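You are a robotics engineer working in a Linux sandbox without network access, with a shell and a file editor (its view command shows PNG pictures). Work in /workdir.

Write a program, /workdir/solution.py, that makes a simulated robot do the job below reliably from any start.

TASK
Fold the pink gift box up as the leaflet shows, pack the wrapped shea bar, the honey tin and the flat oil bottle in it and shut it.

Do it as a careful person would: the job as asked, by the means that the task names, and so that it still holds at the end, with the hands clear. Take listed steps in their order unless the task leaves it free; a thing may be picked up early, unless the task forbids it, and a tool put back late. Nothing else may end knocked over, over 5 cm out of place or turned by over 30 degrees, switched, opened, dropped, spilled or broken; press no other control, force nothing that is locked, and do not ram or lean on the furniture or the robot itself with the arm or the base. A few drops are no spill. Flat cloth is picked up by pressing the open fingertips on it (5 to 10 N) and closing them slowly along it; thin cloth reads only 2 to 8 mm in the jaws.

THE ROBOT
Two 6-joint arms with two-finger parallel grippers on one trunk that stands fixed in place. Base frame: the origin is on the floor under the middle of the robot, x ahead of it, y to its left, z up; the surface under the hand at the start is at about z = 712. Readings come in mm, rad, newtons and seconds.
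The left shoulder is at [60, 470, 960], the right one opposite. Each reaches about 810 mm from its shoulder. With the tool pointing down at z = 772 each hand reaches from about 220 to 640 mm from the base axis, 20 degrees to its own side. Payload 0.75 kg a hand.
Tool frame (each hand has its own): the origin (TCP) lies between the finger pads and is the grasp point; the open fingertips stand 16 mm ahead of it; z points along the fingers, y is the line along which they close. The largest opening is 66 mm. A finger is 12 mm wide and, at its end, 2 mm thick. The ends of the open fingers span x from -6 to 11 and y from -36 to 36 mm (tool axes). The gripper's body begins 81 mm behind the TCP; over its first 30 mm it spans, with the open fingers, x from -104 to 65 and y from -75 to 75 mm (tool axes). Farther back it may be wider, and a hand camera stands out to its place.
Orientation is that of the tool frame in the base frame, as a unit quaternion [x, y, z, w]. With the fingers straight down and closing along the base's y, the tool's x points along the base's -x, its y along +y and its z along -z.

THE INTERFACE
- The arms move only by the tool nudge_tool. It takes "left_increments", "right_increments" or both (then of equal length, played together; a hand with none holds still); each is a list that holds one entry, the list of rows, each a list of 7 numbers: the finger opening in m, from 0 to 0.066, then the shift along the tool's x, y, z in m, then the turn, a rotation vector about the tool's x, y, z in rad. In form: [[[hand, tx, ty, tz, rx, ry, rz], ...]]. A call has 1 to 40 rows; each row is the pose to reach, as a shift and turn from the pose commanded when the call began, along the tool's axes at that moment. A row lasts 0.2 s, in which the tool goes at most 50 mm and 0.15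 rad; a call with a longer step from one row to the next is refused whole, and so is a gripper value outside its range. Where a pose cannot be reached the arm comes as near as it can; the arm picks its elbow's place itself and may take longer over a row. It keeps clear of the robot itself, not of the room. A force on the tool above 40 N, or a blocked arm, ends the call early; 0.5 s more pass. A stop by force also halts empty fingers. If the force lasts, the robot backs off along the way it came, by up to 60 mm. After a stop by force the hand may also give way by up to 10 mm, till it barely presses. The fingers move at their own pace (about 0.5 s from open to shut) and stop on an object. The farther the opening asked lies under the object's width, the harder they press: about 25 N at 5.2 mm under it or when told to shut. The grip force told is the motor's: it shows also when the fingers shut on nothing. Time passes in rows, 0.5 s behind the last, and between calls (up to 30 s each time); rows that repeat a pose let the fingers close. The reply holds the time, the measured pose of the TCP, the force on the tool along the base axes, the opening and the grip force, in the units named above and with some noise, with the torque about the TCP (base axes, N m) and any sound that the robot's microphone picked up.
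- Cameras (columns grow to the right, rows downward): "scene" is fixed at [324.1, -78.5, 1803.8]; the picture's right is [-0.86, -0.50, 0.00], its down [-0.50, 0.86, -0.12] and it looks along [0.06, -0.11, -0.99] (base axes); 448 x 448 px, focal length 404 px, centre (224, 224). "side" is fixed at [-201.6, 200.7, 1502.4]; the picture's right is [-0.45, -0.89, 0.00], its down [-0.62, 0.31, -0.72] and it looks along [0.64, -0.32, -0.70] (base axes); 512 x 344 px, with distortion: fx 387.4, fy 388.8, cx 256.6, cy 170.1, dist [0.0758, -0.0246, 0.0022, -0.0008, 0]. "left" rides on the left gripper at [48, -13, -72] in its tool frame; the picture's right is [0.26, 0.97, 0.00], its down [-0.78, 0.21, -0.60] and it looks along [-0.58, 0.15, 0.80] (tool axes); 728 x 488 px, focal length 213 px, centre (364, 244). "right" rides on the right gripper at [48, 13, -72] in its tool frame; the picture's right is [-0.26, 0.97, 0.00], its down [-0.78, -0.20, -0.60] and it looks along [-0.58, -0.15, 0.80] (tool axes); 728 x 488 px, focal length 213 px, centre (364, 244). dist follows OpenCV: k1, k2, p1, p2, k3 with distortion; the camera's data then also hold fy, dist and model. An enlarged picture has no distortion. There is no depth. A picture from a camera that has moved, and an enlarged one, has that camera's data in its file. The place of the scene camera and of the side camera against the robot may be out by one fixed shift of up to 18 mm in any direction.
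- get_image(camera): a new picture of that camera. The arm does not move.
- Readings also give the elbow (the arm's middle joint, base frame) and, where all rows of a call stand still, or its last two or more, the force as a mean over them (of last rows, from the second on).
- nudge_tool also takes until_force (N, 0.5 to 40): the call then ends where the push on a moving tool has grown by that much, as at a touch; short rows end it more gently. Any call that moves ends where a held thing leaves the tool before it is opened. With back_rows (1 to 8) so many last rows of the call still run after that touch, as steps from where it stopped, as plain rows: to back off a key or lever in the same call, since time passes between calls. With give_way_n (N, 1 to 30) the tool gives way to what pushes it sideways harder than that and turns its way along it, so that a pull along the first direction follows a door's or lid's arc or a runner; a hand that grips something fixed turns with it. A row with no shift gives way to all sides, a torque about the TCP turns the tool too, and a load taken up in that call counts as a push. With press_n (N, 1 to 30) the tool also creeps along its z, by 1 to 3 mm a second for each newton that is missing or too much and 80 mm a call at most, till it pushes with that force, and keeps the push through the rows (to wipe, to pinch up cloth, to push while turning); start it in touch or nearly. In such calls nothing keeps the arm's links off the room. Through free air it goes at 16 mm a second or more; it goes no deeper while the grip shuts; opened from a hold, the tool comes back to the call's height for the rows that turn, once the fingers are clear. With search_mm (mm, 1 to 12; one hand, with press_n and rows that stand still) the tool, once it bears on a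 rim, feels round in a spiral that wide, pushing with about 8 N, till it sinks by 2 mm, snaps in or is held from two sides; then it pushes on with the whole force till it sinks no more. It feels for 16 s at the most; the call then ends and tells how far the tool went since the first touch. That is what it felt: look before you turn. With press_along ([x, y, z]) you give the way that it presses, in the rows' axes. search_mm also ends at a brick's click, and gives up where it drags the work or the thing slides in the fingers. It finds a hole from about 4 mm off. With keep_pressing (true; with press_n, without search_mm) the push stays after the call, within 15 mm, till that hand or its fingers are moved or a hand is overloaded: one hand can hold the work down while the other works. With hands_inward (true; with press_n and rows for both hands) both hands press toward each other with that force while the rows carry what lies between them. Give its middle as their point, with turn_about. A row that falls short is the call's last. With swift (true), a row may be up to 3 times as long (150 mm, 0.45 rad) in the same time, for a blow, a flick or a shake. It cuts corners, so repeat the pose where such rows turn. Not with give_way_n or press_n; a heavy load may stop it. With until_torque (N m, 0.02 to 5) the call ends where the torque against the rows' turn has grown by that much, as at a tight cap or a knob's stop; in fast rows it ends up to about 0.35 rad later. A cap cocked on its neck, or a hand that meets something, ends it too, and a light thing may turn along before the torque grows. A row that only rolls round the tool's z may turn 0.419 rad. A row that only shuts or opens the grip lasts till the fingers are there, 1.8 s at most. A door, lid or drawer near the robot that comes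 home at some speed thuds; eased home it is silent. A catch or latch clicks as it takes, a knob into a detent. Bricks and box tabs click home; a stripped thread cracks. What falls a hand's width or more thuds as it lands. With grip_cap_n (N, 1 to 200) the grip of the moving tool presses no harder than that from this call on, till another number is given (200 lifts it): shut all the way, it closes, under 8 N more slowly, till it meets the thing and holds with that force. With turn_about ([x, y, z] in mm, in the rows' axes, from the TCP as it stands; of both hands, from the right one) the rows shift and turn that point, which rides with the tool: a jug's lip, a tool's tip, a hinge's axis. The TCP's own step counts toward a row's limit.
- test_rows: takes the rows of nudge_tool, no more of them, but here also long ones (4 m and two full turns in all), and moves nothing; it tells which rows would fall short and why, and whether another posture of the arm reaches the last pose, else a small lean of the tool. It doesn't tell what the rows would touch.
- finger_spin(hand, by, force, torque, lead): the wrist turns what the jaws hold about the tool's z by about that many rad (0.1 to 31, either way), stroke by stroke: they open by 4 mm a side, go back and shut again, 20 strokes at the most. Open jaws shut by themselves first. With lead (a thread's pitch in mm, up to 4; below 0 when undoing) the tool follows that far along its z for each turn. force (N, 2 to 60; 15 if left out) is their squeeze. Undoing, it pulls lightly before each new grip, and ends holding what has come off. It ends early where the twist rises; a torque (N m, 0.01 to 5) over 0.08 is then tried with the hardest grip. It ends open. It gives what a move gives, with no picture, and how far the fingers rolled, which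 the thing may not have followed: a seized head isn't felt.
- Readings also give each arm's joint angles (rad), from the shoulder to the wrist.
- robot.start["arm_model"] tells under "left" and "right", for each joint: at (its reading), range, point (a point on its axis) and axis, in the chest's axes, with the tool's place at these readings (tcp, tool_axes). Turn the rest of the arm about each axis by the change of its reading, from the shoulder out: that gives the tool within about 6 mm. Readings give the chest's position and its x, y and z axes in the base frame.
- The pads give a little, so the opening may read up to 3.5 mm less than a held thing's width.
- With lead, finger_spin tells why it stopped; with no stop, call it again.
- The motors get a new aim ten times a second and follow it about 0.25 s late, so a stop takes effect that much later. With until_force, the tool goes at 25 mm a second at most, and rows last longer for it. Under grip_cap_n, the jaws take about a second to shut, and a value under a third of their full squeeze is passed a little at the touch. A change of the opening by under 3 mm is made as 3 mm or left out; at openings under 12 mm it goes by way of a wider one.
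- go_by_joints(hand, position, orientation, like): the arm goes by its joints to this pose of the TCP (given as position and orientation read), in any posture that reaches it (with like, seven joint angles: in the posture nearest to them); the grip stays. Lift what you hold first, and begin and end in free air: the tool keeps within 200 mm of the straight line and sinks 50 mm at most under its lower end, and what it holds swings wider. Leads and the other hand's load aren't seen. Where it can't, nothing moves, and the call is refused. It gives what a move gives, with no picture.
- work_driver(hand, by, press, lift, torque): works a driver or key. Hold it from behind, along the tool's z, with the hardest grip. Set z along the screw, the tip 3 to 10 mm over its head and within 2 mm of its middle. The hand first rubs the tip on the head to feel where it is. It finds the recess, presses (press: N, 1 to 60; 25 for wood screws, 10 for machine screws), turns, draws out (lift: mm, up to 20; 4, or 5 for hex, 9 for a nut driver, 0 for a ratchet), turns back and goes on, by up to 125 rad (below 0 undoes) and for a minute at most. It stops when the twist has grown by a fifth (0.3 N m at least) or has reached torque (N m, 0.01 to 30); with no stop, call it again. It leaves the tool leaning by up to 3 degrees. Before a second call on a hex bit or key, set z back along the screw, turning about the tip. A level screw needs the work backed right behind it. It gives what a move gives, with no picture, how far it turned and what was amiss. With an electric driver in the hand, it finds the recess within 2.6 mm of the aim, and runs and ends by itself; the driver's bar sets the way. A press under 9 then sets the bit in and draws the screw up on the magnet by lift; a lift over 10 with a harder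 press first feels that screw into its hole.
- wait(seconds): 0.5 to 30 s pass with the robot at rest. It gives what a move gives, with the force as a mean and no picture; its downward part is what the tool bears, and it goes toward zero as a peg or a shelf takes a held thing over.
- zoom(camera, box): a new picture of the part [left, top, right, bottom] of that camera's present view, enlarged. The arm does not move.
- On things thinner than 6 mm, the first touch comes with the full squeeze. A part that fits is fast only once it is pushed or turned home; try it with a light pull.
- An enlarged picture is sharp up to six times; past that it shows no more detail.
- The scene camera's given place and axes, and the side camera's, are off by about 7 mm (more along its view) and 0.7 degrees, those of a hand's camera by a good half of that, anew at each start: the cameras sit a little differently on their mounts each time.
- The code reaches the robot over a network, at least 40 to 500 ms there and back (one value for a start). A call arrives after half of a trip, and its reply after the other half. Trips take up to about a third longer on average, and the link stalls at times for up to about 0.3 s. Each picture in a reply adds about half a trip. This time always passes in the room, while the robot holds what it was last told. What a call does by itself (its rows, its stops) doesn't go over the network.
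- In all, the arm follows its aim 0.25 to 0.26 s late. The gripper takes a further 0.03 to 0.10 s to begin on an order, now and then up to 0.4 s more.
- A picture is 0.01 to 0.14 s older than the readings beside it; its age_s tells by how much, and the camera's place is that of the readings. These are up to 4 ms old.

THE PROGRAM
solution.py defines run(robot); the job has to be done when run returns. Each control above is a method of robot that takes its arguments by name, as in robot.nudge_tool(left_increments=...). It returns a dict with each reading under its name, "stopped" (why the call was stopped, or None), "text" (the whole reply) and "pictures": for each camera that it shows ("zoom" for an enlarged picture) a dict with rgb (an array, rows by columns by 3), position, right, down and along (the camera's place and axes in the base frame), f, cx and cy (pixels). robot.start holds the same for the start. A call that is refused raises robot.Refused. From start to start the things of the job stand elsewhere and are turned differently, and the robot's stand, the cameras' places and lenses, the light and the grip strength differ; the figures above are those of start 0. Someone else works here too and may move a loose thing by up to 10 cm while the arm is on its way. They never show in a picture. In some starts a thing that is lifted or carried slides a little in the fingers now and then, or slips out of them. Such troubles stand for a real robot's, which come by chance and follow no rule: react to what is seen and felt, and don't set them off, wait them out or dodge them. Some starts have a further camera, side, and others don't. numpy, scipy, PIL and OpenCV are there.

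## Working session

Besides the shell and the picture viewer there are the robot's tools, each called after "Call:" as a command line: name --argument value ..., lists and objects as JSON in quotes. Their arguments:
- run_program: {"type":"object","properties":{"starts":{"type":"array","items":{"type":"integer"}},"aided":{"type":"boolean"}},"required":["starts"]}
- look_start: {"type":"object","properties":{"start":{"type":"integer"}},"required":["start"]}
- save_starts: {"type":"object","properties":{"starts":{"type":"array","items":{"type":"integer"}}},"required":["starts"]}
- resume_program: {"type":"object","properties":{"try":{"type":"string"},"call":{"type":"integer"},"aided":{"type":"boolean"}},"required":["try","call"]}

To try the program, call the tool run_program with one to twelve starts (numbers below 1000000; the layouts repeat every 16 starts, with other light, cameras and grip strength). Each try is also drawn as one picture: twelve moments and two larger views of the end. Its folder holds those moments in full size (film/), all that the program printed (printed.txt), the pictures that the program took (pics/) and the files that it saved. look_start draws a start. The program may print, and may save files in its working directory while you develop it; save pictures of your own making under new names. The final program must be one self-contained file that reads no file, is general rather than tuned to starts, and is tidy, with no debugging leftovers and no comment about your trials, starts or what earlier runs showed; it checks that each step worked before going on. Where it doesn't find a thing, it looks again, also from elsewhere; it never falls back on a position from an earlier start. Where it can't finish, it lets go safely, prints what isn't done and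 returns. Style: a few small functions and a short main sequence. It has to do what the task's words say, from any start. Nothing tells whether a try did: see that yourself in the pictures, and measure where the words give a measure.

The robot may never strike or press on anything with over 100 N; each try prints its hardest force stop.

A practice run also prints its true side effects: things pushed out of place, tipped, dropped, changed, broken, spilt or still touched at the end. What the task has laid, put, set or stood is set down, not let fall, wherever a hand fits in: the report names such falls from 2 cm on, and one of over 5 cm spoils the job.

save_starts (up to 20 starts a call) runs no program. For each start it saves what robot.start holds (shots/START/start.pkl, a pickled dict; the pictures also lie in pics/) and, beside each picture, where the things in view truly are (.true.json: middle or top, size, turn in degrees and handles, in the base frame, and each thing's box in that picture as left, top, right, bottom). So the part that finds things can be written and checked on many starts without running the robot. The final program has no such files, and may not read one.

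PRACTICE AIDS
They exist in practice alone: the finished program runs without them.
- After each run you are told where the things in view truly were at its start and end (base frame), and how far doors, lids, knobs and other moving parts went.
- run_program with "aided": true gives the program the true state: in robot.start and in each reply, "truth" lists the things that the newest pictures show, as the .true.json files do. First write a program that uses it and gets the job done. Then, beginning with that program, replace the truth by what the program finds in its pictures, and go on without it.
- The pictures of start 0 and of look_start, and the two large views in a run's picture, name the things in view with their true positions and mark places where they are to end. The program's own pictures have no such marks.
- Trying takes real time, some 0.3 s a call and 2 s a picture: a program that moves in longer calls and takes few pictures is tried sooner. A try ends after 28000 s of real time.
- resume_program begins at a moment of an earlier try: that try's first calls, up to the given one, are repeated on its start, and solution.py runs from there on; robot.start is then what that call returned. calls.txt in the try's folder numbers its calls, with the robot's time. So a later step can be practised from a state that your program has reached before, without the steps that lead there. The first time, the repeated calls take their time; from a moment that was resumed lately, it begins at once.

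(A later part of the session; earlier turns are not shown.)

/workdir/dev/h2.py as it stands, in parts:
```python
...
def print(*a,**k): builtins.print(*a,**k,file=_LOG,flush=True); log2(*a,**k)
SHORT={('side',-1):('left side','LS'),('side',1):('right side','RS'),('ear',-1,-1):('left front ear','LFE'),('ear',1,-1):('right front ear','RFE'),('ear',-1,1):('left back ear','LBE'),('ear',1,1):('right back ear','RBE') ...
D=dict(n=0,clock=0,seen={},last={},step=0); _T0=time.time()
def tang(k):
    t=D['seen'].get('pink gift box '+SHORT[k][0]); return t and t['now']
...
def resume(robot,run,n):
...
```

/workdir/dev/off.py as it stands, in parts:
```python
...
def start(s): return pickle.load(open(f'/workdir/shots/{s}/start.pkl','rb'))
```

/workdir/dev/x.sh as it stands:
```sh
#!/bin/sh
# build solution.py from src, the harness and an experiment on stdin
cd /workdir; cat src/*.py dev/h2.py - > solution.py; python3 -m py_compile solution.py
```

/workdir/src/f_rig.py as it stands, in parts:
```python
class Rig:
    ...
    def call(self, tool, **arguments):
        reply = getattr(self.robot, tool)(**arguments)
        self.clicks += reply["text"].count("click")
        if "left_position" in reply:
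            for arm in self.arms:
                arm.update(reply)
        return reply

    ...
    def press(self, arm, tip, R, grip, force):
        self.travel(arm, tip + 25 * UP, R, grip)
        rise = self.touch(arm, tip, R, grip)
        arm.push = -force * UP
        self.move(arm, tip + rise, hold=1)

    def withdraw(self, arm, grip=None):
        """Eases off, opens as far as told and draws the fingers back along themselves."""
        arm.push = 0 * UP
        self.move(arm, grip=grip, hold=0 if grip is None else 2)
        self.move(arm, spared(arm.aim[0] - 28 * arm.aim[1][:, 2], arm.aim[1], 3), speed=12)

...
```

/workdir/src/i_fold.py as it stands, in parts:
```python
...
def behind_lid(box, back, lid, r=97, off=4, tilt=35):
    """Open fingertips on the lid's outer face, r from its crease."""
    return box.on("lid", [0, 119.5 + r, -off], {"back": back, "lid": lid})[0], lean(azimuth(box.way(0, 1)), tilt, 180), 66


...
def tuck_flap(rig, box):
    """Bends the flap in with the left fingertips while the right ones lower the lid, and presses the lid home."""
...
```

```bash
cd /workdir; awk '$1>=880 && $1<=925' runs/072_start11/log2.txt | cut -c1-200; ls runs/055*; grep -n "LID\|BW" runs/055*/log*.txt runs/055*/printed.txt 2>/dev/null | tail -40 | cut -c1-220
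```

```text
880 L 2101s touch/press [  0.3 -73.4  52.8] e [ 0.3 -0.7 -1.1] F [-3  2  2] w 12.3 0N 
881 L 2102s touch/press [ -1.3 -71.9  48.5] e [-1.3  0.9  1.6] F [-2  2  7] w 12.8 1N FW=90 bottle(429 -39 724 y-4 t0)
882 L 2103s press/swing_lid [ -1.2 -72.2  47.7] e [-1.2  0.5 -0.9] F [ 1  0 15] w 14.1 5N 
884 R 2114s travel/swing_lid [ -0.6 246.6 162.6] e [-0.6  0.9 -1.9] F [ 1 -1  1] w 65.6 0N FW=89 WT=87
885 R 2115s guarded/swing_lid [  0.9 224.2 140.6] e [ 0.9  0.2 -2.5] F [-2 -2  1] w 65.6 0N 
886 R 2117s guarded/swing_lid [  0.  208.  123.9] e [ 0.   0.7 -2.6] F [-2 -2  0] w 65.6 0N 
887 R 2118s guarded/swing_lid [  2.1 187.6 111. ] e [ 2.1  0.9 -2.8] F [-1  0  2] w 65.6 0N 
888 R 2120s guarded/swing_lid [  0.3 175.  121.1] e [ 0.3  0.4 -2.6] F [1 0 1] w 65.6 0N 
889 R 2121s guarded/swing_lid [  1.7 102.9 150.8] e [ 1.7 -0.4 -2.3] F [-3 -3  0] w 65.6 0N LID=25
890 R 2122s guarded/swing_lid [  1.2  36.2 140. ] e [ 1.2  0.3 -2.5] F [-3 -3  1] w 65.6 0N BW=85 LID=33
891 R 2123s guarded/swing_lid [ -1.7   3.2 116.6] e [-1.7  1.5 -2.7] F [-3 -3  1] w 65.6 0N BW=90 LID=48
892 R 2124s tuck_flap/shut_lid [ -1.6  -7.7 103.1] e [-1.6  0.9 -1.1] F [-2 -5  2] w 65.6 0N LID=58
893 L 2126s tuck_flap/shut_lid [  0.3 -82.5  61.4] e [ 0.3  1.5 -0.6] F [ 2 -2 -3] w 12.3 0N (388 -10 713 y177 t0) bottle(429 -38 724 y-4 t0) bar(344 -37 725 y-91 t0)
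894 L 2127s tuck_flap/shut_lid [  0.1 -83.8  79.4] e [ 0.1  0.2 -0.6] F [ 3 -2 -2] w 0.0 19N 
895 R 2128s tuck_flap/shut_lid [ -1.5 -14.   93. ] e [-1.5  0.6 -1. ] F [-3 -3  2] w 65.6 0N LID=65
896 L 2130s tuck_flap/shut_lid [ -1.7 -64.3  80.8] e [-1.7 -1.8 -2.5] F [-2  4  2] w 0.0 20N LID=66 FLAP=90 tin(385 20 725 y173 t0)
897 L 2131s tuck_flap/shut_lid [ -3.2 -57.3  78.1] e [-3.2 -3.2 -1.9] F [-2  4  2] w 0.0 20N FLAP=106
898 L 2132s tuck_flap/shut_lid [ -3.1 -50.9  77.1] e [-3.1 -5.9 -2.5] F [-3  4  1] w 0.0 20N FLAP=120
899 L 2133s tuck_flap/shut_lid [ -2.5 -51.4  71.4] e [-2.5 -3.6 -1.9] F [0 0 0] w 0.0 19N LID=69 FLAP=123 tin(385 19 725 y173 t0)
899 R 2133s tuck_flap/shut_lid [ -1.6 -16.9  87.1] e [-1.6  0.7 -0.8] F [-2 -4  3] w 65.6 0N 
900 L 2134s tuck_flap/shut_lid [ -2.1 -52.6  64.9] e [-2.1 -2.4 -1.9] F [2 0 2] w 0.0 20N LID=72 FLAP=122
900 R 2134s tuck_flap/shut_lid [ -1.6 -18.4  82.8] e [-1.6  1.  -0.4] F [-2 -4  3] w 65.6 0N 
901 L 2136s tuck_flap/shut_lid [ -1.9 -54.4  58.1] e [-1.9 -1.6 -2. ] F [2 0 1] w 0.0 19N LID=75 FLAP=119
901 R 2136s tuck_flap/shut_lid [ -1.6 -19.8  78.2] e [-1.6  1.3 -0.2] F [-3 -4  3] w 65.6 0N 
902 L 2136s tuck_flap/shut_lid [ -1.4 -57.2  53.4] e [-1.4 -1.8 -2.1] F [2 0 0] w 0.0 19N WT=86 LID=78 FLAP=114
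902 R 2136s tuck_flap/shut_lid [ -1.5 -20.5  74.8] e [-1.5  1.5 -0.3] F [-3 -4  3] w 65.6 0N 
903 L 2138s tuck_flap/shut_lid [ -1.1 -99.1  65.4] e [-1.1  0.9 -0.6] F [ 3 -3 -2] w 0.0 20N FLAP=98
904 R 2139s guarded/tuck_flap [ -1.5 -22.1  70.1] e [-1.5  1.1 -0.1] F [-2 -3  2] w 65.6 0N LID=81 FLAP=97 tin(385 20 725 y173 t0)
905 R 2140s guarded/tuck_flap [ -1.5 -23.8  62. ] e [-1.5  0.6 -1.6] F [-3 -3  3] w 65.6 0N LID=86 FLAP=94 LW=88
906 R 2142s guarded/tuck_flap [ -1.6 -25.   56.5] e [-1.6  0.2 -0.2] F [-2 -3  2] w 65.6 1N LID=89 FLAP=91
907 R 2143s guarded/tuck_flap [ -1.6 -25.2  51.7] e [-1.6  0.2 -0.1] F [-3 -4  4] w 65.6 0N LID=92 FLAP=88
908 R 2144s guarded/tuck_flap [ -2.2 -27.2  51.3] e [-2.2 -1.8  4.7] F [-4 -5  7] w 65.6 1N (388 -9 713 y177 t0) LS=90 bottle(429 -37 724 y-4 t0) bar(344 -36 725 y-91 t0)
891 2146s tuck_flap  (388 -9 713 y177 t0) LS=90 RS=89 LFE=90 RFE=90 LBE=85 RBE=85 FW=89 WT=86 IW=93 BW=90 LID=92 FLAP=88 LW=88 RW=90
910 R 2147s withdraw/shut_lid [ -2.4 -27.7  51.3] e [-2.4 -2.3  4.7] F [-2 -4  7] w 65.8 0N 
911 R 2148s withdraw/shut_lid [ 1.  -8.1 67. ] e [ 1.   1.3 -2.6] F [ 3  4 -2] w 65.6 0N (387 -10 713 y177 t0) BW=87 LID=86 FLAP=92 bottle(429 -38 724 y-4 t0) bar(344 -37 725 y-91 t0)
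912 L 2157s travel/park [ 137.2 -406.1  285.5] e [-1.2 -0.2 -2.5] F [ 2 -2  1] w 0.0 20N RS=90 LBE=89 LID=85
914 R 2172s travel/view_of [ 72.4 -25.6 194.7] e [-0.5 -0.  -2.5] F [-2 -6  0] w 0.0 11N RBE=89 BW=86 LID=81
917 R 2184s travel/view_of [ 48.4 157.2 326.5] e [ 1.  -0.6 -3. ] F [3 3 1] w 0.0 12N 
912 2183s look right BW LID (380 -12 y178) err [-6.5 -2.8] 0.5 BW=88/86 LID=78/81 RBE=81/89 LBE=82/89
919 L 2187s let_go/attempt [ 139.4 -409.6  287.4] e [ 0.4 -0.8  0.1] F [-1 -2 -2] w 14.1 0N 
920 L 2190s let_go/attempt [ 139.4 -410.1  322.7] e [ 0.6 -1.3  0.4] F [ 0  0 -1] w 66.0 0N 
921 R 2191s let_go/attempt [ 47.6 157.3 328.2] e [ 0.7  1.1 -0.8] F [ 0  0 -2] w 14.1 0N 
922 R 2193s let_go/attempt [ 45.9 168.  361.3] e [-0.5  2.2  0.8] F [ 0  0 -1] w 66.0 0N 
924 R 2204s travel/park [106.3 393.2 289.9] e [2.7 1.1 1.9] F [2 0 1] w 66.0 0N 
calls.txt
film
film.png
log.txt
pics
printed.txt
solution.py
states.pkl
runs/055_start15/log.txt:1:400 L 992s [  1.3 -80.6  62.8] e [1.  0.4 0.8] t-41.9/-42.0 F [ 3 -3 -2] w 15.2 0N (351 -26 713 y178 t0) FW=89 LID=56 
runs/055_start15/log.txt:3:402 R 995s [ -1.  -11.6  95.9] e [-0.1 -0.9  1.6] t0.0/0.0 F [-2 -3  3] w 65.5 0N (351 -25 713 y178 t0) LID=63 
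runs/055_start15/log.txt:4:403 L 997s [ -1.2 -60.3  82.5] e [-1.2 -1.6 -1. ] t-41.5/-42.0 F [-2  4  1] w 0.0 25N LID=64 FLAP=93 
runs/055_start15/log.txt:7:406 look side (351 -25 713 y178 t0) LS=89 RS=89 LFE=90 RFE=90 LBE=86 RBE=85 FW=89 WT=86 IW=93 BW=90 LID=64 FLAP=108 LW=87 RW=93
runs/055_start15/log.txt:8:407 L 1002s [ -1.1 -54.9  72.4] e [-1.  -0.8 -1.3] t-42.0/-42.0 F [1 0 0] w 0.0 24N (351 -27 713 y178 t0) LID=68 FLAP=110 
runs/055_start15/log.txt:10:408 L 1004s [ -0.8 -57.6  65.6] e [-0.7 -1.5 -1.5] t-41.9/-42.0 F [1 0 1] w 0.0 25N LID=71 FLAP=106 
runs/055_start15/log.txt:12:409 L 1005s [  0.2 -58.6  59.5] e [ 0.2 -0.9 -0.8] t-42.1/-42.0 F [1 0 2] w 0.0 25N LID=75 FLAP=105 
runs/055_start15/log.txt:14:410 L 1006s [  0.4 -59.9  55.4] e [ 0.4 -0.9 -0.5] t-42.1/-42.0 F [0 0 2] w 0.0 25N LID=77 FLAP=103 
runs/055_start15/log.txt:16:411 look side (351 -27 713 y178 t0) LS=89 RS=89 LFE=90 RFE=90 LBE=86 RBE=85 FW=89 WT=86 IW=93 BW=90 LID=77 FLAP=102 LW=87 RW=93
runs/055_start15/log.txt:18:413 R 1010s [ -1.9 -21.4  71.9] e [-1.2 -1.1  1.6] t-0.0/0.0 F [-2 -2  3] w 65.5 0N LID=80 FLAP=97 
runs/055_start15/log.txt:19:414 R 1012s [ -2.  -22.7  65.1] e [-1.3 -1.2  1.4] t-0.0/0.0 F [-3 -2  3] w 65.5 0N LID=84 FLAP=95 LW=88 
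runs/055_start15/log.txt:20:415 R 1014s [ -0.9 -23.   58.8] e [-1.2 -1.8  1.8] t0.0/0.0 F [-1 -3  3] w 65.5 0N (352 -25 713 y178 t0) LID=88 FLAP=92 
runs/055_start15/log.txt:21:416 R 1015s [ -1.9 -23.   54.2] e [-1.2 -1.5  2.3] t0.0/0.0 F [-2 -3  4] w 65.5 0N (351 -25 713 y178 t0) LID=91 FLAP=90 
runs/055_start15/log.txt:22:417 R 1016s [ -1.3 -24.1  51.8] e [-1.6 -2.7  5. ] t0.1/0.0 F [-2 -4  7] w 65.5 0N (352 -25 713 y178 t0) LS=90 LID=92 FLAP=88 
runs/055_start15/log.txt:23:419 look side (352 -24 713 y178 t0) LS=90 RS=89 LFE=90 RFE=90 LBE=86 RBE=85 FW=89 WT=86 IW=93 BW=90 LID=92 FLAP=88 LW=88 RW=93
runs/055_start15/log.txt:24:420 R 1022s [ -2.3 -10.5  68.4] e [-0.4 -0.4  1.1] t0.0/0.0 F [ 2  3 -3] w 65.5 0N (350 -28 713 y178 t0) BW=87 LID=91 
runs/055_start15/log.txt:26:423 look side (350 -28 713 y178 t0) LS=90 RS=90 LFE=90 RFE=90 LBE=86 RBE=85 FW=89 WT=86 IW=93 BW=87 LID=91 FLAP=88 LW=88 RW=93
runs/055_start15/log.txt:27:== (350 -28 713 y178 t0) LS=90 RS=90 LFE=90 RFE=90 LBE=86 RBE=85 FW=89 WT=86 IW=93 BW=87 LID=91 FLAP=88 LW=88 RW=93
```

View /workdir/start0/pics/000_scene.png

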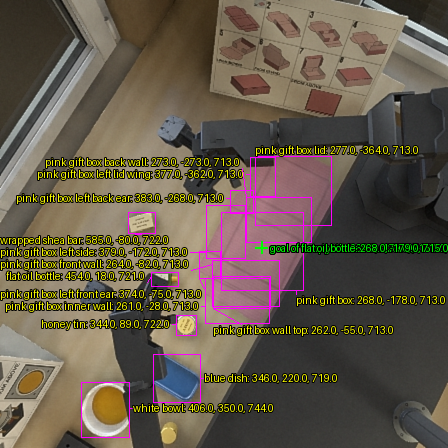

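```bash
cd /workdir; cat runs/055_start15/log.txt | cut -c1-200; tail -45 runs/055_start15/solution.py | cut -c1-220; grep -h "FLAP" runs/05[0-4]*/log.txt | cut -c1-200 | tail -20
```

```text
400 L 992s [  1.3 -80.6  62.8] e [1.  0.4 0.8] t-41.9/-42.0 F [ 3 -3 -2] w 15.2 0N (351 -26 713 y178 t0) FW=89 LID=56 
401 L 994s [ -0.5 -80.9  80.1] e [-0.9  0.2  0.1] t-41.7/-42.0 F [ 2 -2 -4] w 0.0 25N  
402 R 995s [ -1.  -11.6  95.9] e [-0.1 -0.9  1.6] t0.0/0.0 F [-2 -3  3] w 65.5 0N (351 -25 713 y178 t0) LID=63 
403 L 997s [ -1.2 -60.3  82.5] e [-1.2 -1.6 -1. ] t-41.5/-42.0 F [-2  4  1] w 0.0 25N LID=64 FLAP=93 
404 L 999s [ -2.3 -57.1  80.2] e [-2.2 -2.5 -1.3] t-41.5/-42.0 F [-3  5  2] w 0.0 25N FLAP=101 
405 L 1000s [ -2.3 -53.5  78.6] e [-2.1 -3.3 -1.6] t-41.4/-42.0 F [-2  3  2] w 0.0 24N FLAP=108 
406 look side (351 -25 713 y178 t0) LS=89 RS=89 LFE=90 RFE=90 LBE=86 RBE=85 FW=89 WT=86 IW=93 BW=90 LID=64 FLAP=108 LW=87 RW=93
407 L 1002s [ -1.1 -54.9  72.4] e [-1.  -0.8 -1.3] t-42.0/-42.0 F [1 0 0] w 0.0 24N (351 -27 713 y178 t0) LID=68 FLAP=110 
407 R 1002s [ -1.2 -15.9  89.4] e [-0.4 -0.3  1.3] t0.0/0.0 F [-3 -5  3] w 65.5 0N  
408 L 1004s [ -0.8 -57.6  65.6] e [-0.7 -1.5 -1.5] t-41.9/-42.0 F [1 0 1] w 0.0 25N LID=71 FLAP=106 
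408 R 1004s [ -1.4 -17.8  84.8] e [-0.7 -0.3  1.5] t0.0/0.0 F [-3 -3  2] w 65.5 0N  
409 L 1005s [  0.2 -58.6  59.5] e [ 0.2 -0.9 -0.8] t-42.1/-42.0 F [1 0 2] w 0.0 25N LID=75 FLAP=105 
409 R 1005s [ -1.5 -19.7  79.1] e [-0.8 -0.6  0.6] t0.0/0.0 F [-2 -4  4] w 65.5 0N  
410 L 1006s [  0.4 -59.9  55.4] e [ 0.4 -0.9 -0.5] t-42.1/-42.0 F [0 0 2] w 0.0 25N LID=77 FLAP=103 
410 R 1006s [ -1.8 -20.6  76.1] e [-1.1 -0.6  0.8] t-0.0/0.0 F [-3 -3  2] w 65.5 0N  
411 look side (351 -27 713 y178 t0) LS=89 RS=89 LFE=90 RFE=90 LBE=86 RBE=85 FW=89 WT=86 IW=93 BW=90 LID=77 FLAP=102 LW=87 RW=93
412 L 1009s [  1.  -96.7  66.9] e [0.3 0.3 0.9] t-42.2/-42.0 F [ 2 -2 -2] w 0.0 25N (351 -26 713 y178 t0) FLAP=98 
413 R 1010s [ -1.9 -21.4  71.9] e [-1.2 -1.1  1.6] t-0.0/0.0 F [-2 -2  3] w 65.5 0N LID=80 FLAP=97 
414 R 1012s [ -2.  -22.7  65.1] e [-1.3 -1.2  1.4] t-0.0/0.0 F [-3 -2  3] w 65.5 0N LID=84 FLAP=95 LW=88 
415 R 1014s [ -0.9 -23.   58.8] e [-1.2 -1.8  1.8] t0.0/0.0 F [-1 -3  3] w 65.5 0N (352 -25 713 y178 t0) LID=88 FLAP=92 
416 R 1015s [ -1.9 -23.   54.2] e [-1.2 -1.5  2.3] t0.0/0.0 F [-2 -3  4] w 65.5 0N (351 -25 713 y178 t0) LID=91 FLAP=90 
417 R 1016s [ -1.3 -24.1  51.8] e [-1.6 -2.7  5. ] t0.1/0.0 F [-2 -4  7] w 65.5 0N (352 -25 713 y178 t0) LS=90 LID=92 FLAP=88 
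419 look side (352 -24 713 y178 t0) LS=90 RS=89 LFE=90 RFE=90 LBE=86 RBE=85 FW=89 WT=86 IW=93 BW=90 LID=92 FLAP=88 LW=88 RW=93
420 R 1022s [ -2.3 -10.5  68.4] e [-0.4 -0.4  1.1] t0.0/0.0 F [ 2  3 -3] w 65.5 0N (350 -28 713 y178 t0) BW=87 LID=91 
421 R 1024s [ -4.5 -10.1 151. ] e [-2.7  0.1  1. ] t0.1/0.0 F [ 1  0 -2] w 65.5 0N RS=90 
423 look side (350 -28 713 y178 t0) LS=90 RS=90 LFE=90 RFE=90 LBE=86 RBE=85 FW=89 WT=86 IW=93 BW=87 LID=91 FLAP=88 LW=88 RW=93
== (350 -28 713 y178 t0) LS=90 RS=90 LFE=90 RFE=90 LBE=86 RBE=85 FW=89 WT=86 IW=93 BW=87 LID=91 FLAP=88 LW=88 RW=93
    def frame(s):
        b=s.seen['pink gift box']; o=np.array([*b['centre'][:2],712.]); M=spin(UP,b['yaw'])
        return (lambda x,y,z=0:o+M@[x,y,z]),M[:,0],M[:,1]
    def ang(s,k): return s.seen['pink gift box '+{v:n for n,v in SHORT.items()}[k]]['now']
def resume(robot,run,call):
    f=open('/workdir/runs/%s/states.pkl'%run,'rb')
    while True:
        d=pickle.load(f)
        if d['n']==call: break
    g=DevRig.__new__(DevRig); g.__dict__.update(d); g.robot=robot
    for h in('left','right'):
        a=Arm.__new__(Arm); a.sure=False; a.__dict__.update(d[h]); setattr(g,h,a); a.range=Arm(h,pickle.load(open('/workdir/shots/15/start.pkl','rb'))).range
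    if isinstance(d.get('box'),dict): g.box=Box.__new__(Box); g.box.__dict__.update(d['box'])
    g.arms=(g.left,g.right); g.save(); return g
def known15(g):
    for a,x in((g.left,[0.63,0.01,-0.34,-3.23,1.98,-1.86,4.74,-2.04,-5.14,-0.09,0.2,0.09,3.97,-4.29,2.1,0.04,0.51,-0.06]),(g.right,[0.13,-0.37,-0.15,0.32,-0.71,-0.64,0.31,0.99,2.5,0.1,-0.03,-0.03,-0.54,-3.56,2.64,0.14,0.
        a.error=np.r_[np.radians(x[:6]),x[12:15],np.radians(x[15:18]),x[6:9],np.radians(x[9:12])]; a.aim=(*a.pose(),66.)
def tbox(g):
    b=g.seen['pink gift box']; return Box(*b['centre'][:2],b['yaw'])
def run(robot):
    g=resume(robot,'054_start15',399)
    L,R=g.left,g.right
    b=tbox(g)
    def push(wall,lid,r,off,t): return lid_point(b,wall,lid,r,off),lean(azimuth(b.way(0,1)),t,180),66
    def tuck(lid,flap,d=26):
        y,z=133*along(90+lid)+d*along(90+lid+flap)+3*along(lid+flap)
        return b.at(0,71.6+y,49.6+z),L.aim[1],0
    L.push=0*UP
    g.play({L:L.line(b.at(0,-84,62),speed=8)})
    g.play({L:L.line(b.at(0,-84,80),grip=0,speed=8)})
    g.move(R,*push(90,65,97,4,35),speed=6)
    for f in (90,100,110): g.move(L,*tuck(65,f),speed=5,hold=1)
    g.look('side',tbox(g).at(0,0,50),60)
    for l,f in((68,109),(71,107),(74,105),(76,103)):
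        g.play({L:[tuck(l,f)]*2,R:[push(90,l+1,97,4,35)]*2})
    g.look('side',tbox(g).at(0,0,50),60)
    g.move(L,b.at(0,-100,66),speed=10)
    for l in (80,84,88,91,94):
        g.move(R,*push(90,l,97,4,35),speed=6,hold=1)
    g.call('wait',seconds=2)
    g.look('side',tbox(g).at(0,0,50),60)
    withdraw(g,R,150)
    g.call('wait',seconds=5)
    g.look('side',tbox(g).at(0,0,50),60)
    print('==',g.tr())
418 look side (413 97 787 y165 t57) LS=89 RS=89 LFE=90 RFE=90 LBE=112 RBE=85 FW=90 WT=85 IW=95 BW=14 LID=-140 FLAP=136 LW=86 RW=65
== (413 97 787 y165 t57) LS=89 RS=89 LFE=90 RFE=90 LBE=112 RBE=85 FW=90 WT=85 IW=95 BW=14 LID=-140 FLAP=136 LW=86 RW=65
393 R 966s [  0.4 267.1 221.5] e [ 3.2 -4.9 -8.5] t-0.4/-0.0 F [ 4  0 -1] w 65.9 0N FLAP=70 
== (352 -29 715 y179 t2) LS=89 RS=89 LFE=91 RFE=91 LBE=86 RBE=85 FW=90 WT=86 IW=93 BW=90 LID=47 FLAP=70 LW=86 RW=90
409 look side (352 -29 715 y179 t1) LS=89 RS=89 LFE=91 RFE=91 LBE=86 RBE=85 FW=90 WT=86 IW=93 BW=90 LID=47 FLAP=70 LW=86 RW=90
411 R 1000s [ -0.7  -6.4 102.5] e [-4.8  4.1  8.3] t0.2/0.0 F [ -8 -19  17] w 65.9 0N (356 -24 713 y178 t0) FW=89 BW=91 LID=58 FLAP=69 
413 look side (359 -21 713 y178 t0) LS=89 RS=89 LFE=90 RFE=90 LBE=86 RBE=85 FW=89 WT=87 IW=92 BW=91 LID=58 FLAP=69 LW=87 RW=90
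== (359 -21 713 y178 t0) LS=89 RS=89 LFE=90 RFE=90 LBE=86 RBE=85 FW=89 WT=87 IW=92 BW=91 LID=58 FLAP=69 LW=87 RW=90
398 L 979s [ -0.6 -70.7  72.9] e [-0.6  1.  -0. ] t-35.0/-35.0 F [ 0 -2  1] w 14.4 0N FLAP=70 
== (352 -29 715 y179 t1) LS=89 RS=89 LFE=91 RFE=91 LBE=86 RBE=85 FW=90 WT=86 IW=93 BW=90 LID=47 FLAP=70 LW=86 RW=90
409 look side (352 -29 715 y179 t1) LS=89 RS=89 LFE=91 RFE=91 LBE=86 RBE=85 FW=90 WT=86 IW=93 BW=90 LID=47 FLAP=70 LW=86 RW=90
411 R 1001s [ -1.1  -7.9 102.8] e [-3.   4.   5.6] t0.2/0.0 F [ -8 -16  14] w 65.9 0N (354 -27 713 y179 t0) FW=89 BW=91 LID=58 FLAP=69 
413 look side (358 -23 713 y178 t0) LS=89 RS=89 LFE=90 RFE=90 LBE=86 RBE=85 FW=89 WT=86 IW=93 BW=91 LID=58 FLAP=69 LW=87 RW=90
== (358 -23 713 y178 t0) LS=89 RS=89 LFE=90 RFE=90 LBE=86 RBE=85 FW=89 WT=86 IW=93 BW=91 LID=58 FLAP=69 LW=87 RW=90
385 look side (352 -29 713 y179 t0) LS=89 RS=89 LFE=90 RFE=90 LBE=86 RBE=85 FW=89 WT=86 IW=93 BW=21 FLAP=87 LW=86 RW=93
== (352 -29 715 y179 t1) LS=89 RS=89 LFE=91 RFE=91 LBE=86 RBE=85 FW=90 WT=86 IW=93 BW=90 LID=45 FLAP=87 LW=86 RW=93
403 R 996s [ -2.5 -20.4  85. ] e [-3.9  1.2  8. ] t0.0/0.0 F [ -5 -12  13] w 65.9 1N (352 -28 714 y178 t0) WT=88 IW=92 LID=71 FLAP=94 
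404 R 997s [ -3.3 -22.3  83.7] e [-4.7 -0.2 13.3] t0.1/0.0 F [ -9 -16  21] w 65.9 0N (352 -27 714 y178 t1) WT=89 IW=91 LID=72 FLAP=97 
405 look side (353 -27 714 y178 t1) LS=89 RS=89 LFE=91 RFE=91 LBE=86 RBE=85 FW=90 WT=90 IW=90 BW=91 LID=72 FLAP=97 LW=87 RW=93
== (353 -27 714 y178 t1) LS=89 RS=89 LFE=91 RFE=91 LBE=86 RBE=85 FW=90 WT=90 IW=90 BW=91 LID=72 FLAP=97 LW=87 RW=93
```

```bash
cd /workdir; grep -n "FLAP\|LW\|RW" runs/071_start11/log2.txt | cut -c1-190 | tail -70; tail -30 runs/072_start11/printed.txt | cut -c1-250
```

```text
403:632 R 1495s close_over/crease [ 63.1 201.8  14.4] e [-1.4  1.8 -2.4] F [-4 -2 22] w 39.8 0N RW=106
404:633 R 1496s close_over/crease [ 58.3 201.5  11.6] e [-0.8  1.5 -2.1] F [-3 -2 23] w 28.6 0N RW=130
405:634 R 1497s close_over/crease [ 53.8 201.6   9.1] e [-0.4  1.6 -1.8] F [-6 -4 25] w 18.3 0N RW=155
406:635 R 1498s close_over/crease [ 51.9 201.5   7.9] e [ 0.3  1.5 -1.5] F [-6 -3 26] w 13.9 0N RW=163
407:637 R 1501s release/crease [ 53.  201.4  13. ] e [2.6 1.4 2.3] F [-2 -1  0] w 13.0 1N RW=154
408:638 R 1504s release/crease [ 72.5 199.6  30.7] e [-0.5 -0.4 -0.4] F [ 2  2 -2] w 66.0 0N RW=91
410:626 1504s crease right RW 55 
414:639 1512s look right RW (384 -9 y180) err [-5.7  1.2] -0.2 RW=92/91
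418:643 1523s look right LW (383 -10 y180) err [-7.  0.] 0.2 LW=-0/0
424:653 R 1540s stroke/fold_flap [-76.3 200.8  15.8] e [ 4.5  0.8 -3.3] F [ 5  3 11] w 45.5 0N LW=3
428:647 1544s stroke right LW 0 
432:656 1555s look right LW (383 -10 y180) err [-6.8  0.5] 0.1 LW=3/3
438:666 R 1573s stroke/fold_flap [-79.3 205.9  16.9] e [ 0.1  5.9 -2. ] F [9 3 9] w 47.7 5N (388 -11 713 y178 t0) LW=45
439:667 R 1574s release/stroke [-76.  198.9  18.3] e [-0.1 -1.1 -0.5] F [ 0  0 -2] w 46.2 0N LW=24
442:660 1577s stroke right LW 3 
446:669 1589s look right LW (380 -10 y178) err [-7.2  0.7] -0.0 LW=26/24
452:679 R 1605s stroke/fold_flap [-72.  201.4  16.5] e [ 1.4  1.4 -1.2] F [ 3  2 11] w 46.9 2N LW=84
453:680 R 1606s close_over/stroke [-68.4 201.7  13.5] e [ 0.6  1.7 -1.7] F [ 5  2 12] w 35.9 0N LW=100
454:681 R 1607s close_over/stroke [-65.4 201.9  11.6] e [ 0.2  1.9 -1.6] F [ 4  1 15] w 28.6 0N LW=110
455:683 R 1611s release/stroke [-66.8 202.2  15.3] e [-3.1  2.2  1.2] F [ 2  0 -2] w 29.7 1N LW=106
456:684 R 1613s release/stroke [-79.9 199.9  28.4] e [ 0.  -0.1 -0.7] F [-1  0 -2] w 66.0 0N LW=61
458:673 1614s stroke right LW 26 
462:685 1626s look right LW (380 -11 y178) err [-7.3 -0.4] 0.1 LW=57/61
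466:693 R 1639s crease/fold_flap [-68.9 201.6  20.7] e [ 3.2  1.6 -0.7] F [ 0  1 15] w 65.1 0N LW=69
467:694 R 1640s close_over/crease [-66.8 201.3  18.2] e [ 2.3  1.3 -1.4] F [ 0  0 15] w 54.6 0N LW=85
468:695 R 1641s close_over/crease [-62.9 201.1  15.6] e [ 1.7  1.1 -1.4] F [ 1  0 18] w 44.4 0N LW=100
469:696 R 1642s close_over/crease [-58.8 201.3  13. ] e [ 1.3  1.3 -1.4] F [ 0 -1 21] w 34.1 0N LW=116
470:697 R 1643s close_over/crease [-55.3 201.2  10.8] e [ 0.4  1.2 -1.1] F [ 0  1 22] w 25.5 0N LW=137
471:698 R 1644s close_over/crease [-51.4 201.2   8.5] e [ 0.5  1.2 -1.3] F [ 0 -1 23] w 16.3 0N LW=158
472:700 R 1647s release/crease [-53.1 200.6  12.3] e [-2.6  0.6  1.4] F [ 1 -3  0] w 16.9 1N LW=148
473:701 R 1649s release/crease [-71.5 200.1  29.3] e [ 0.6  0.1 -1. ] F [-1  0 -2] w 65.6 0N LW=87
475:689 1650s crease right LW 57 
479:702 1662s look right LW (380 -10 y178) err [-7.   0.3] -0.1 LW=87/87
483:706 1675s look right FLAP (381 -9 y178) err [-6.6  1.4] -0.0 FLAP=-3/0
489:716 R 1689s stroke/fold_flap [  3.9 259.9  17.2] e [ 3.9 -0.8 -2. ] F [-10  -5  28] w 52.1 8N FLAP=48
490:717 R 1691s release/stroke [ -2.  257.7  21.2] e [-2.  -0.7  1.4] F [ 0 -1 -2] w 52.6 0N FLAP=20
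493:710 1693s stroke right FLAP 0 
497:719 1706s look right FLAP (381 -9 y178) err [-6.5  1.4] -0.1 FLAP=14/20
503:731 R 1724s stroke/fold_flap [  1.3 257.6  16. ] e [ 1.3 -0.7 -2.3] F [-7 -4 27] w 46.9 8N FLAP=65
504:732 R 1726s release/stroke [  0.6 259.   18.8] e [0.6 3.8 0.3] F [-1 -1 -1] w 48.2 1N LID=1 FLAP=60
505:733 R 1727s release/stroke [ -0.2 263.7  26.4] e [-0.2  0.2 -0.6] F [ 2  3 -3] w 66.0 0N LID=0 FLAP=31
507:724 1728s stroke right FLAP 14 
511:734 1741s look right FLAP (381 -10 y178) err [-6.2  1. ] 0.0 FLAP=36/31
517:746 R 1759s stroke/fold_flap [  2.  248.5  14.7] e [ 2.  -3.1 -3.4] F [-7 -4 25] w 43.8 0N FLAP=84
518:747 R 1760s close_over/stroke [  2.  243.7  12.3] e [ 2.  -0.9 -1.7] F [-8 -6 28] w 33.0 0N FLAP=101
520:750 R 1766s release/stroke [ -0.2 256.3  28.2] e [-0.2 -0.5 -0.3] F [ 3  2 -2] w 66.0 0N FLAP=57
522:739 1767s stroke right FLAP 36 
526:751 1780s look right FLAP (382 -10 y178) err [-5.8  0.1] -0.0 FLAP=63/57
527:758 R 1791s travel/crease [  0.5 244.8  62.4] e [ 0.5  0.4 -0.6] F [1 1 1] w 66.0 0N FLAP=56
530:761 R 1796s crease/fold_flap [  2.2 239.8  20.2] e [ 2.2 -0.2 -1.4] F [-8 -7 27] w 63.8 0N FLAP=76
531:762 R 1797s close_over/crease [  2.  235.1  17.4] e [ 2.  -1.4 -2.2] F [-5 -3 25] w 52.6 0N FLAP=94
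532:763 R 1798s close_over/crease [  2.1 230.1  14.3] e [ 2.1 -1.5 -2.6] F [-5 -6 25] w 40.7 0N FLAP=112
533:764 R 1799s close_over/crease [  2.  225.2  11.6] e [ 2.  -1.2 -2.3] F [-4 -3 24] w 29.7 0N FLAP=135
534:765 R 1800s close_over/crease [  2.  220.7   8.6] e [ 2.  -1.  -2.4] F [-4 -3 24] w 18.7 0N FLAP=158
535:767 R 1802s release/crease [  1.1 221.2  12.8] e [1.1 1.7 1. ] F [-2 -2  0] w 20.2 1N FLAP=149
536:768 R 1804s release/crease [ -0.7 239.8  29.1] e [-0.7 -0.2 -1.1] F [ 3  3 -3] w 65.8 0N FLAP=87
538:756 1805s crease right FLAP 63 
542:769 1818s look right FLAP (381 -11 y178) err [-6.  -0.5] 0.0 FLAP=91/87
543:===== 7 raise_back call 774 1818s real 724s (388 -11 713 y178 t0) LS=89 RS=89 LFE=90 RFE=90 LBE=83 RBE=84 FW=89 WT=87 IW=92 FLAP=87 LW=87 RW=91
550:783 R 1856s pinch_and_lead/lift_lid [ 83.5 190.2  16.5] e [ 1.   0.7 -3. ] F [-2 -4  4] w 2.0 20N (389 -10 713 y178 t0) RW=90
571:794 swing_lid  RAISED Stopped('stopped in row 3 (left hand): the held thing left the tool; the commanded pose is now the measured one') (388 -3 750 y178 t31) LS=89 RS=89 LFE=90 RFE=90 LB
605:838 R 2002s guarded/swing_lid [ -8.6  44.  143.2] e [-8.6  8.1  0.8] F [-3 -8  3] w 66.0 0N (393 58 750 y179 t28) LFE=91 LBE=89 RBE=89 FW=90 WT=88 IW=91 BW=86 LID=-45 FLAP=111
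606:839 R 2004s guarded/swing_lid [-33.5  21.1 137.8] e [-33.5  19.5  18.5] F [ -6 -23  17] w 66.0 0N (408 76 749 y-180 t27) LBE=112 BW=92 FLAP=115
607:827 swing_lid  RAISED Stopped('the right hand was held back') (408 76 749 y-180 t27) LS=89 RS=89 LFE=91 RFE=90 LBE=112 RBE=89 FW=90 WT=88 IW=91 BW=92 LID=-45 FLAP=115 LW=87 RW=90
610:841 R 2007s let_go/attempt [-16.9  19.6 153.6] e [ 15.8 -10.2 -19.4] F [ 3 -2  2] w 66.0 0N (396 69 758 y179 t34) LBE=92 RBE=93 BW=91 LID=-51 FLAP=114
611:842 L 2008s let_go/attempt [  2.2 -91.7  27. ] e [ 3.5  2.  -2.4] F [ 3  2 -3] w 30.4 2N (394 74 756 y179 t34) LFE=90 LBE=90 RBE=90 FW=89 BW=89 LID=-49 FLAP=111
612:843 L 2010s let_go/attempt [  7.8 -98.8  55.2] e [ 9.   4.3 -6. ] F [ 2  2 -6] w 66.0 0N (392 94 765 y179 t21) BW=90 LID=-37 FLAP=107
613:844 L 2018s travel/park [ 123.8 -354.2  284.7] e [ 0.4  5.2 -3.3] F [ 3 -1  0] w 66.0 0N (389 111 746 y-180 t27) LBE=87 RBE=87 BW=61 LID=-10 FLAP=88
615:848 R 2030s travel/park [128.  419.9 278.2] e [ 15.3 -20.6  -9.8] F [1 2 1] w 66.0 0N (386 107 713 y179 t0) FLAP=87
618:===== end call 850 2032s real 840s (386 107 713 y179 t0) LS=89 RS=89 LFE=90 RFE=90 LBE=87 RBE=87 FW=89 WT=88 IW=91 BW=61 LID=-10 FLAP=87 LW=87 RW=90
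```

```bash
cd /workdir; dev/x.sh <<'E'
def watch(g,label,times=(2,8,20)):
    for s in times:
        g.call('wait',seconds=s); g.call('get_image',camera='side' if 'side' in g.robot.start['pictures'] else 'scene')
        print(label,s,D['n'],' '.join('%s=%.1f'%(SHORT[k][1],tang(k)) for k in ('back','lid','flap',('wing',1),('wing',-1),('side',1),('side',-1),'front','inner')), g.right.force)
def run(robot):
    g=resume(robot,'072_start11',891); box=g.box; R=g.right
    tuck_flap(g,box)
    watch(g,'held',(1,30))
    g.withdraw(R)
    watch(g,'free')
    for r,f in ((120,8),(120,15)):
        tip,M,w=behind_lid(box,90,92,r,tilt=15)
        g.press(R,tip,M,w,f)
        watch(g,'held',(1,30,30))
        g.withdraw(R)
        watch(g,'free')
    watch(g,'free',(30,30))
E
```

```text
(no output)
```

Call:
resume_program --try "072_start11" --call 891 --aided true

```text
start 11: the program ran to its end; ended at 2486 s after 70 calls; force stops 0; side effects: none; picture: runs/073_start11/film.png
truly, at the start (base frame, mm): pink gift box middle [337.0, -211.0, 713.0], turned -33.0 degrees; wrapped shea bar middle [250.0, 22.0, 722.0], turned 174.0 degrees; pink gift box inside top [338.0, -210.0, 715.0], turned -33.0 degrees; honey tin middle [364.0, 112.0, 722.0], turned 56.0 degrees; flat oil bottle middle [506.0, 66.0, 721.0], turned 43.0 degrees; pink gift box back wall middle [389.0, -131.0, 713.0], turned to -0.0 degrees (shut 90.0, open 0.0); pink gift box right back ear middle [482.0, -191.0, 713.0], turned to 0.0 degrees (shut 90.0, open 0.0); pink gift box right side middle [430.0, -271.0, 713.0], turned to 0.0 degrees (shut 90.0, open 0.0); pink gift box left back ear middle [296.0, -71.0, 713.0], turned to 0.0 degrees (shut 90.0, open 0.0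); pink gift box left side middle [244.0, -151.0, 713.0], turned to 0.0 degrees (shut 90.0, open 0.0); pink gift box lid middle [438.0, -55.0, 713.0], turned to 0.0 degrees (shut 90.0, open 0.0); pink gift box front wall middle [285.0, -291.0, 713.0], turned to -0.0 degrees (shut 90.0, open 0.0); blue dish middle [346.0, 220.0, 719.0], turned 0.0 degrees; pink gift box right lid wing middle [524.0, -107.0, 713.0], turned to 0.0 degrees (shut 90.0, open 0.0); pink gift box left lid wing middle [356.0, 2.0, 713.0], turned to 0.0 degrees (shut 90.0, open 0.0); pink gift box wall top middle [270.0, -314.0, 713.0], turned to -0.0 degrees (shut 90.0, open 0.0)
truly, at the end (base frame, mm): pink gift box middle [386.0, -11.0, 713.0], turned 179.0 degrees; wrapped shea bar middle [343.0, -40.0, 725.0], turned -90.0 degrees; pink gift box inside top [386.0, -13.0, 715.0], turned 179.0 degrees; honey tin middle [382.0, 18.0, 725.0], turned 175.0 degrees; flat oil bottle middle [428.0, -38.0, 724.0], turned -3.0 degrees; pink gift box wall top middle [387.0, 57.0, 762.0], turned to 86.1 degrees (shut 90.0, open 0.0); pink gift box lid middle [386.0, -19.0, 763.0], turned to 91.8 degrees (shut 90.0, open 0.0); pink gift box lid flap middle [387.0, 49.0, 744.0], turned to 87.7 degrees (shut 90.0, open 0.0); pink gift box front wall middle [387.0, 60.0, 738.0], turned to 89.4 degrees (shut 90.0, open 0.0); pink gift box inner wall middle [387.0, 53.0, 738.0], turned to 93.0 degrees (shut 90.0, open 0.0); pink gift box left lid wing middle [469.0, -17.0, 745.0], turned to 87.8 degrees (shut 90.0, open 0.0); pink gift box left side middle [473.0, -13.0, 738.0], turned to 89.7 degrees (shut 90.0, open 0.0); pink gift box right lid wing middle [304.0, -14.0, 745.0], turned to 89.9 degrees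 (shut 90.0, open 0.0); pink gift box right side middle [299.0, -10.0, 738.0], turned to 89.7 degrees (shut 90.0, open 0.0); pink gift box back wall middle [384.0, -84.0, 738.0], turned to 87.3 degrees (shut 90.0, open 0.0); pink gift box left back ear middle [444.0, -81.0, 738.0], turned to 89.4 degrees (shut 90.0, open 0.0)
truly, parts that move: pink gift box back wall turns from 90 (shut) to 0 (open) degrees: -0 at the start, -0 to 90.5 on the way, 87.3 at the end; pink gift box right back ear turns from 90 (shut) to 0 (open) degrees: 0 at the start, 0 to 85.2 on the way, 85 at the end; pink gift box right side turns from 90 (shut) to 0 (open) degrees: 0 at the start, 0 to 89.7 on the way, 89.7 at the end; pink gift box left back ear turns from 90 (shut) to 0 (open) degrees: 0 at the start, 0 to 90.1 on the way, 89.4 at the end; pink gift box left side turns from 90 (shut) to 0 (open) degrees: 0 at the start, 0 to 89.7 on the way, 89.7 at the end; pink gift box lid turns from 90 (shut) to 0 (open) degrees: 0 at the start, -0.7 to 94.9 on the way, 91.8 at the end; pink gift box front wall turns from 90 (shut) to 0 (open) degrees: -0 at the start, -0 to 90.5 on the way, 89.4 at the end; pink gift box right lid wing turns from 90 (shut) to 0 (open) degrees: 0 at the start, 0 to 90.7 on the way, 89.9 at the end
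```

```bash
cd /workdir; cat runs/073_start11/log.txt | cut -c1-200; grep "press\|touch\|withdraw" runs/073_start11/log2.txt | cut -c1-200
```

```text
891 2146s tuck_flap  (388 -10 713 y177 t0) LS=90 RS=90 LFE=90 RFE=90 LBE=90 RBE=85 FW=89 WT=86 IW=93 BW=90 LID=92 FLAP=88 LW=88 RW=90
held 1 911 BW=90.5 LID=92.3 FLAP=88.0 RW=90.1 LW=87.8 RS=89.5 LS=89.5 FW=89.4 IW=92.6 [-2.1 -4.4  6.8]
held 30 913 BW=90.5 LID=92.3 FLAP=88.0 RW=90.1 LW=87.8 RS=89.5 LS=89.5 FW=89.4 IW=92.7 [-1.5 -2.9  7.6]
free 2 917 BW=86.7 LID=85.3 FLAP=91.6 RW=90.1 LW=87.6 RS=89.5 LS=89.5 FW=89.4 IW=92.7 [ 3.1  3.2 -1.7]
free 8 919 BW=86.6 LID=84.7 FLAP=91.8 RW=90.1 LW=87.6 RS=89.5 LS=89.5 FW=89.4 IW=92.7 [ 2.5  3.5 -2.1]
free 20 921 BW=86.4 LID=83.3 FLAP=92.1 RW=90.0 LW=87.6 RS=89.5 LS=89.5 FW=89.4 IW=92.7 [ 0.9  0.8 -0.8]
held 1 927 BW=89.5 LID=93.4 FLAP=89.0 RW=90.0 LW=87.8 RS=89.7 LS=89.7 FW=89.4 IW=92.7 [ 0.7 -0.2 14.3]
held 30 929 BW=89.1 LID=93.8 FLAP=87.9 RW=90.0 LW=87.8 RS=89.7 LS=89.7 FW=89.4 IW=92.8 [-0.7 -0.8 13.8]
held 30 931 BW=89.1 LID=93.8 FLAP=87.6 RW=90.0 LW=87.8 RS=89.6 LS=89.6 FW=89.4 IW=92.9 [-1.1  0.2 14.3]
free 2 935 BW=87.3 LID=92.0 FLAP=87.5 RW=90.0 LW=87.8 RS=89.6 LS=89.6 FW=89.4 IW=92.9 [ 2.5  4.2 -1.6]
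free 8 937 BW=87.3 LID=92.0 FLAP=87.5 RW=90.0 LW=87.8 RS=89.6 LS=89.6 FW=89.4 IW=92.9 [ 2.1  3.8 -2.1]
free 20 939 BW=87.3 LID=92.0 FLAP=87.5 RW=90.0 LW=87.8 RS=89.6 LS=89.6 FW=89.4 IW=92.9 [ 1.2  1.5 -1.1]
held 1 945 BW=88.1 LID=94.8 FLAP=87.4 RW=90.0 LW=87.8 RS=89.7 LS=89.7 FW=89.4 IW=92.9 [ 0.2  0.9 19.4]
held 30 947 BW=88.0 LID=94.9 FLAP=87.2 RW=90.0 LW=87.8 RS=89.7 LS=89.7 FW=89.4 IW=92.9 [ 0.9 -0.1 20.3]
held 30 949 BW=88.0 LID=94.9 FLAP=87.1 RW=89.9 LW=87.8 RS=89.7 LS=89.7 FW=89.4 IW=93.0 [-0.2 -0.2 19.9]
free 2 953 BW=87.3 LID=91.8 FLAP=87.7 RW=89.9 LW=87.8 RS=89.7 LS=89.7 FW=89.4 IW=93.0 [ 3.3  4.6 -1.8]
free 8 955 BW=87.3 LID=91.8 FLAP=87.7 RW=89.9 LW=87.8 RS=89.7 LS=89.7 FW=89.4 IW=93.0 [ 1.7  4.  -1. ]
free 20 957 BW=87.3 LID=91.8 FLAP=87.7 RW=89.9 LW=87.8 RS=89.7 LS=89.7 FW=89.4 IW=93.0 [ 1.8  2.2 -0.4]
free 30 959 BW=87.3 LID=91.8 FLAP=87.7 RW=89.9 LW=87.8 RS=89.7 LS=89.7 FW=89.4 IW=93.0 [ 1.3  1.  -0.3]
free 30 961 BW=87.3 LID=91.8 FLAP=87.7 RW=89.9 LW=87.8 RS=89.7 LS=89.7 FW=89.4 IW=93.0 [-0.1  0.5  0.7]
914 R 2180s withdraw/run [ -2.8 -29.   51.4] e [-2.8 -3.6  4.7] F [-1 -3  7] w 65.6 0N (388 -8 713 y177 t0) tin(386 21 725 y173 t0) bottle(429 -36 724 y-5 t0) bar(345 -35 725 y-91 t0)
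915 R 2181s withdraw/run [ 1.  -8.6 67.4] e [ 1.   0.8 -2.2] F [ 3  4 -2] w 65.6 0N (386 -11 713 y179 t0) LBE=89 BW=87 LID=86 FLAP=92 tin(383 18 725 y174 t0) bottle(428 -38 724 y-3 t0) bar(343 -39 725
922 R 2218s travel/press [  2.4 -48.9  73.5] e [ 2.4 -0.4 -0.7] F [0 0 0] w 65.6 0N LID=84
923 R 2219s touch/press [  2.6 -49.4  54. ] e [ 2.6 -0.9 -2.2] F [0 0 2] w 65.6 0N LID=93 FLAP=87
924 R 2220s touch/press [  3.5 -49.2  48.2] e [ 3.5 -0.7 -1. ] F [-1 -1  7] w 65.6 0N BW=89 LID=94 FLAP=88 tin(382 18 725 y175 t0)
925 R 2221s press/run [  3.5 -49.6  48. ] e [ 3.5 -1.1 -0.3] F [ 1  0 14] w 65.6 0N BW=90 LID=93 FLAP=89
932 R 2285s withdraw/run [  2.8 -50.6  49.4] e [ 2.8 -2.1  1.1] F [ 1 -1 -1] w 65.6 0N FLAP=88 tin(383 19 725 y175 t0)
933 R 2287s withdraw/run [  1.9 -40.1  74.2] e [ 1.9  1.1 -1.1] F [ 4  6 -2] w 65.6 0N BW=87 LID=92 tin(383 18 725 y175 t0)
940 R 2322s travel/press [  2.3 -48.2  71.8] e [ 2.3  0.3 -2.4] F [2 0 2] w 65.6 0N 
941 R 2323s touch/press [  2.6 -47.6  53. ] e [ 2.6  0.9 -3.2] F [-1 -2  2] w 65.6 0N LID=93 FLAP=87
942 R 2324s touch/press [  2.3 -49.   48.2] e [ 2.3 -0.5 -1. ] F [-1  0  8] w 65.6 0N BW=90 FLAP=89
943 R 2326s press/run [  2.4 -48.   47.9] e [ 2.4  0.5 -0.3] F [ 1  0 19] w 65.6 0N BW=88 LID=95 FLAP=88
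950 R 2390s withdraw/run [  0.5 -51.   50.9] e [ 0.5 -2.5  2.7] F [ 0  0 -1] w 65.6 0N LID=94 FLAP=87 tin(382 18 725 y175 t0) bar(343 -40 725 y-90 t0)
951 R 2392s withdraw/run [  0.4 -40.5  74.6] e [ 0.4  0.7 -0.6] F [ 4  5 -2] w 65.6 0N BW=87 LID=92 FLAP=88
```

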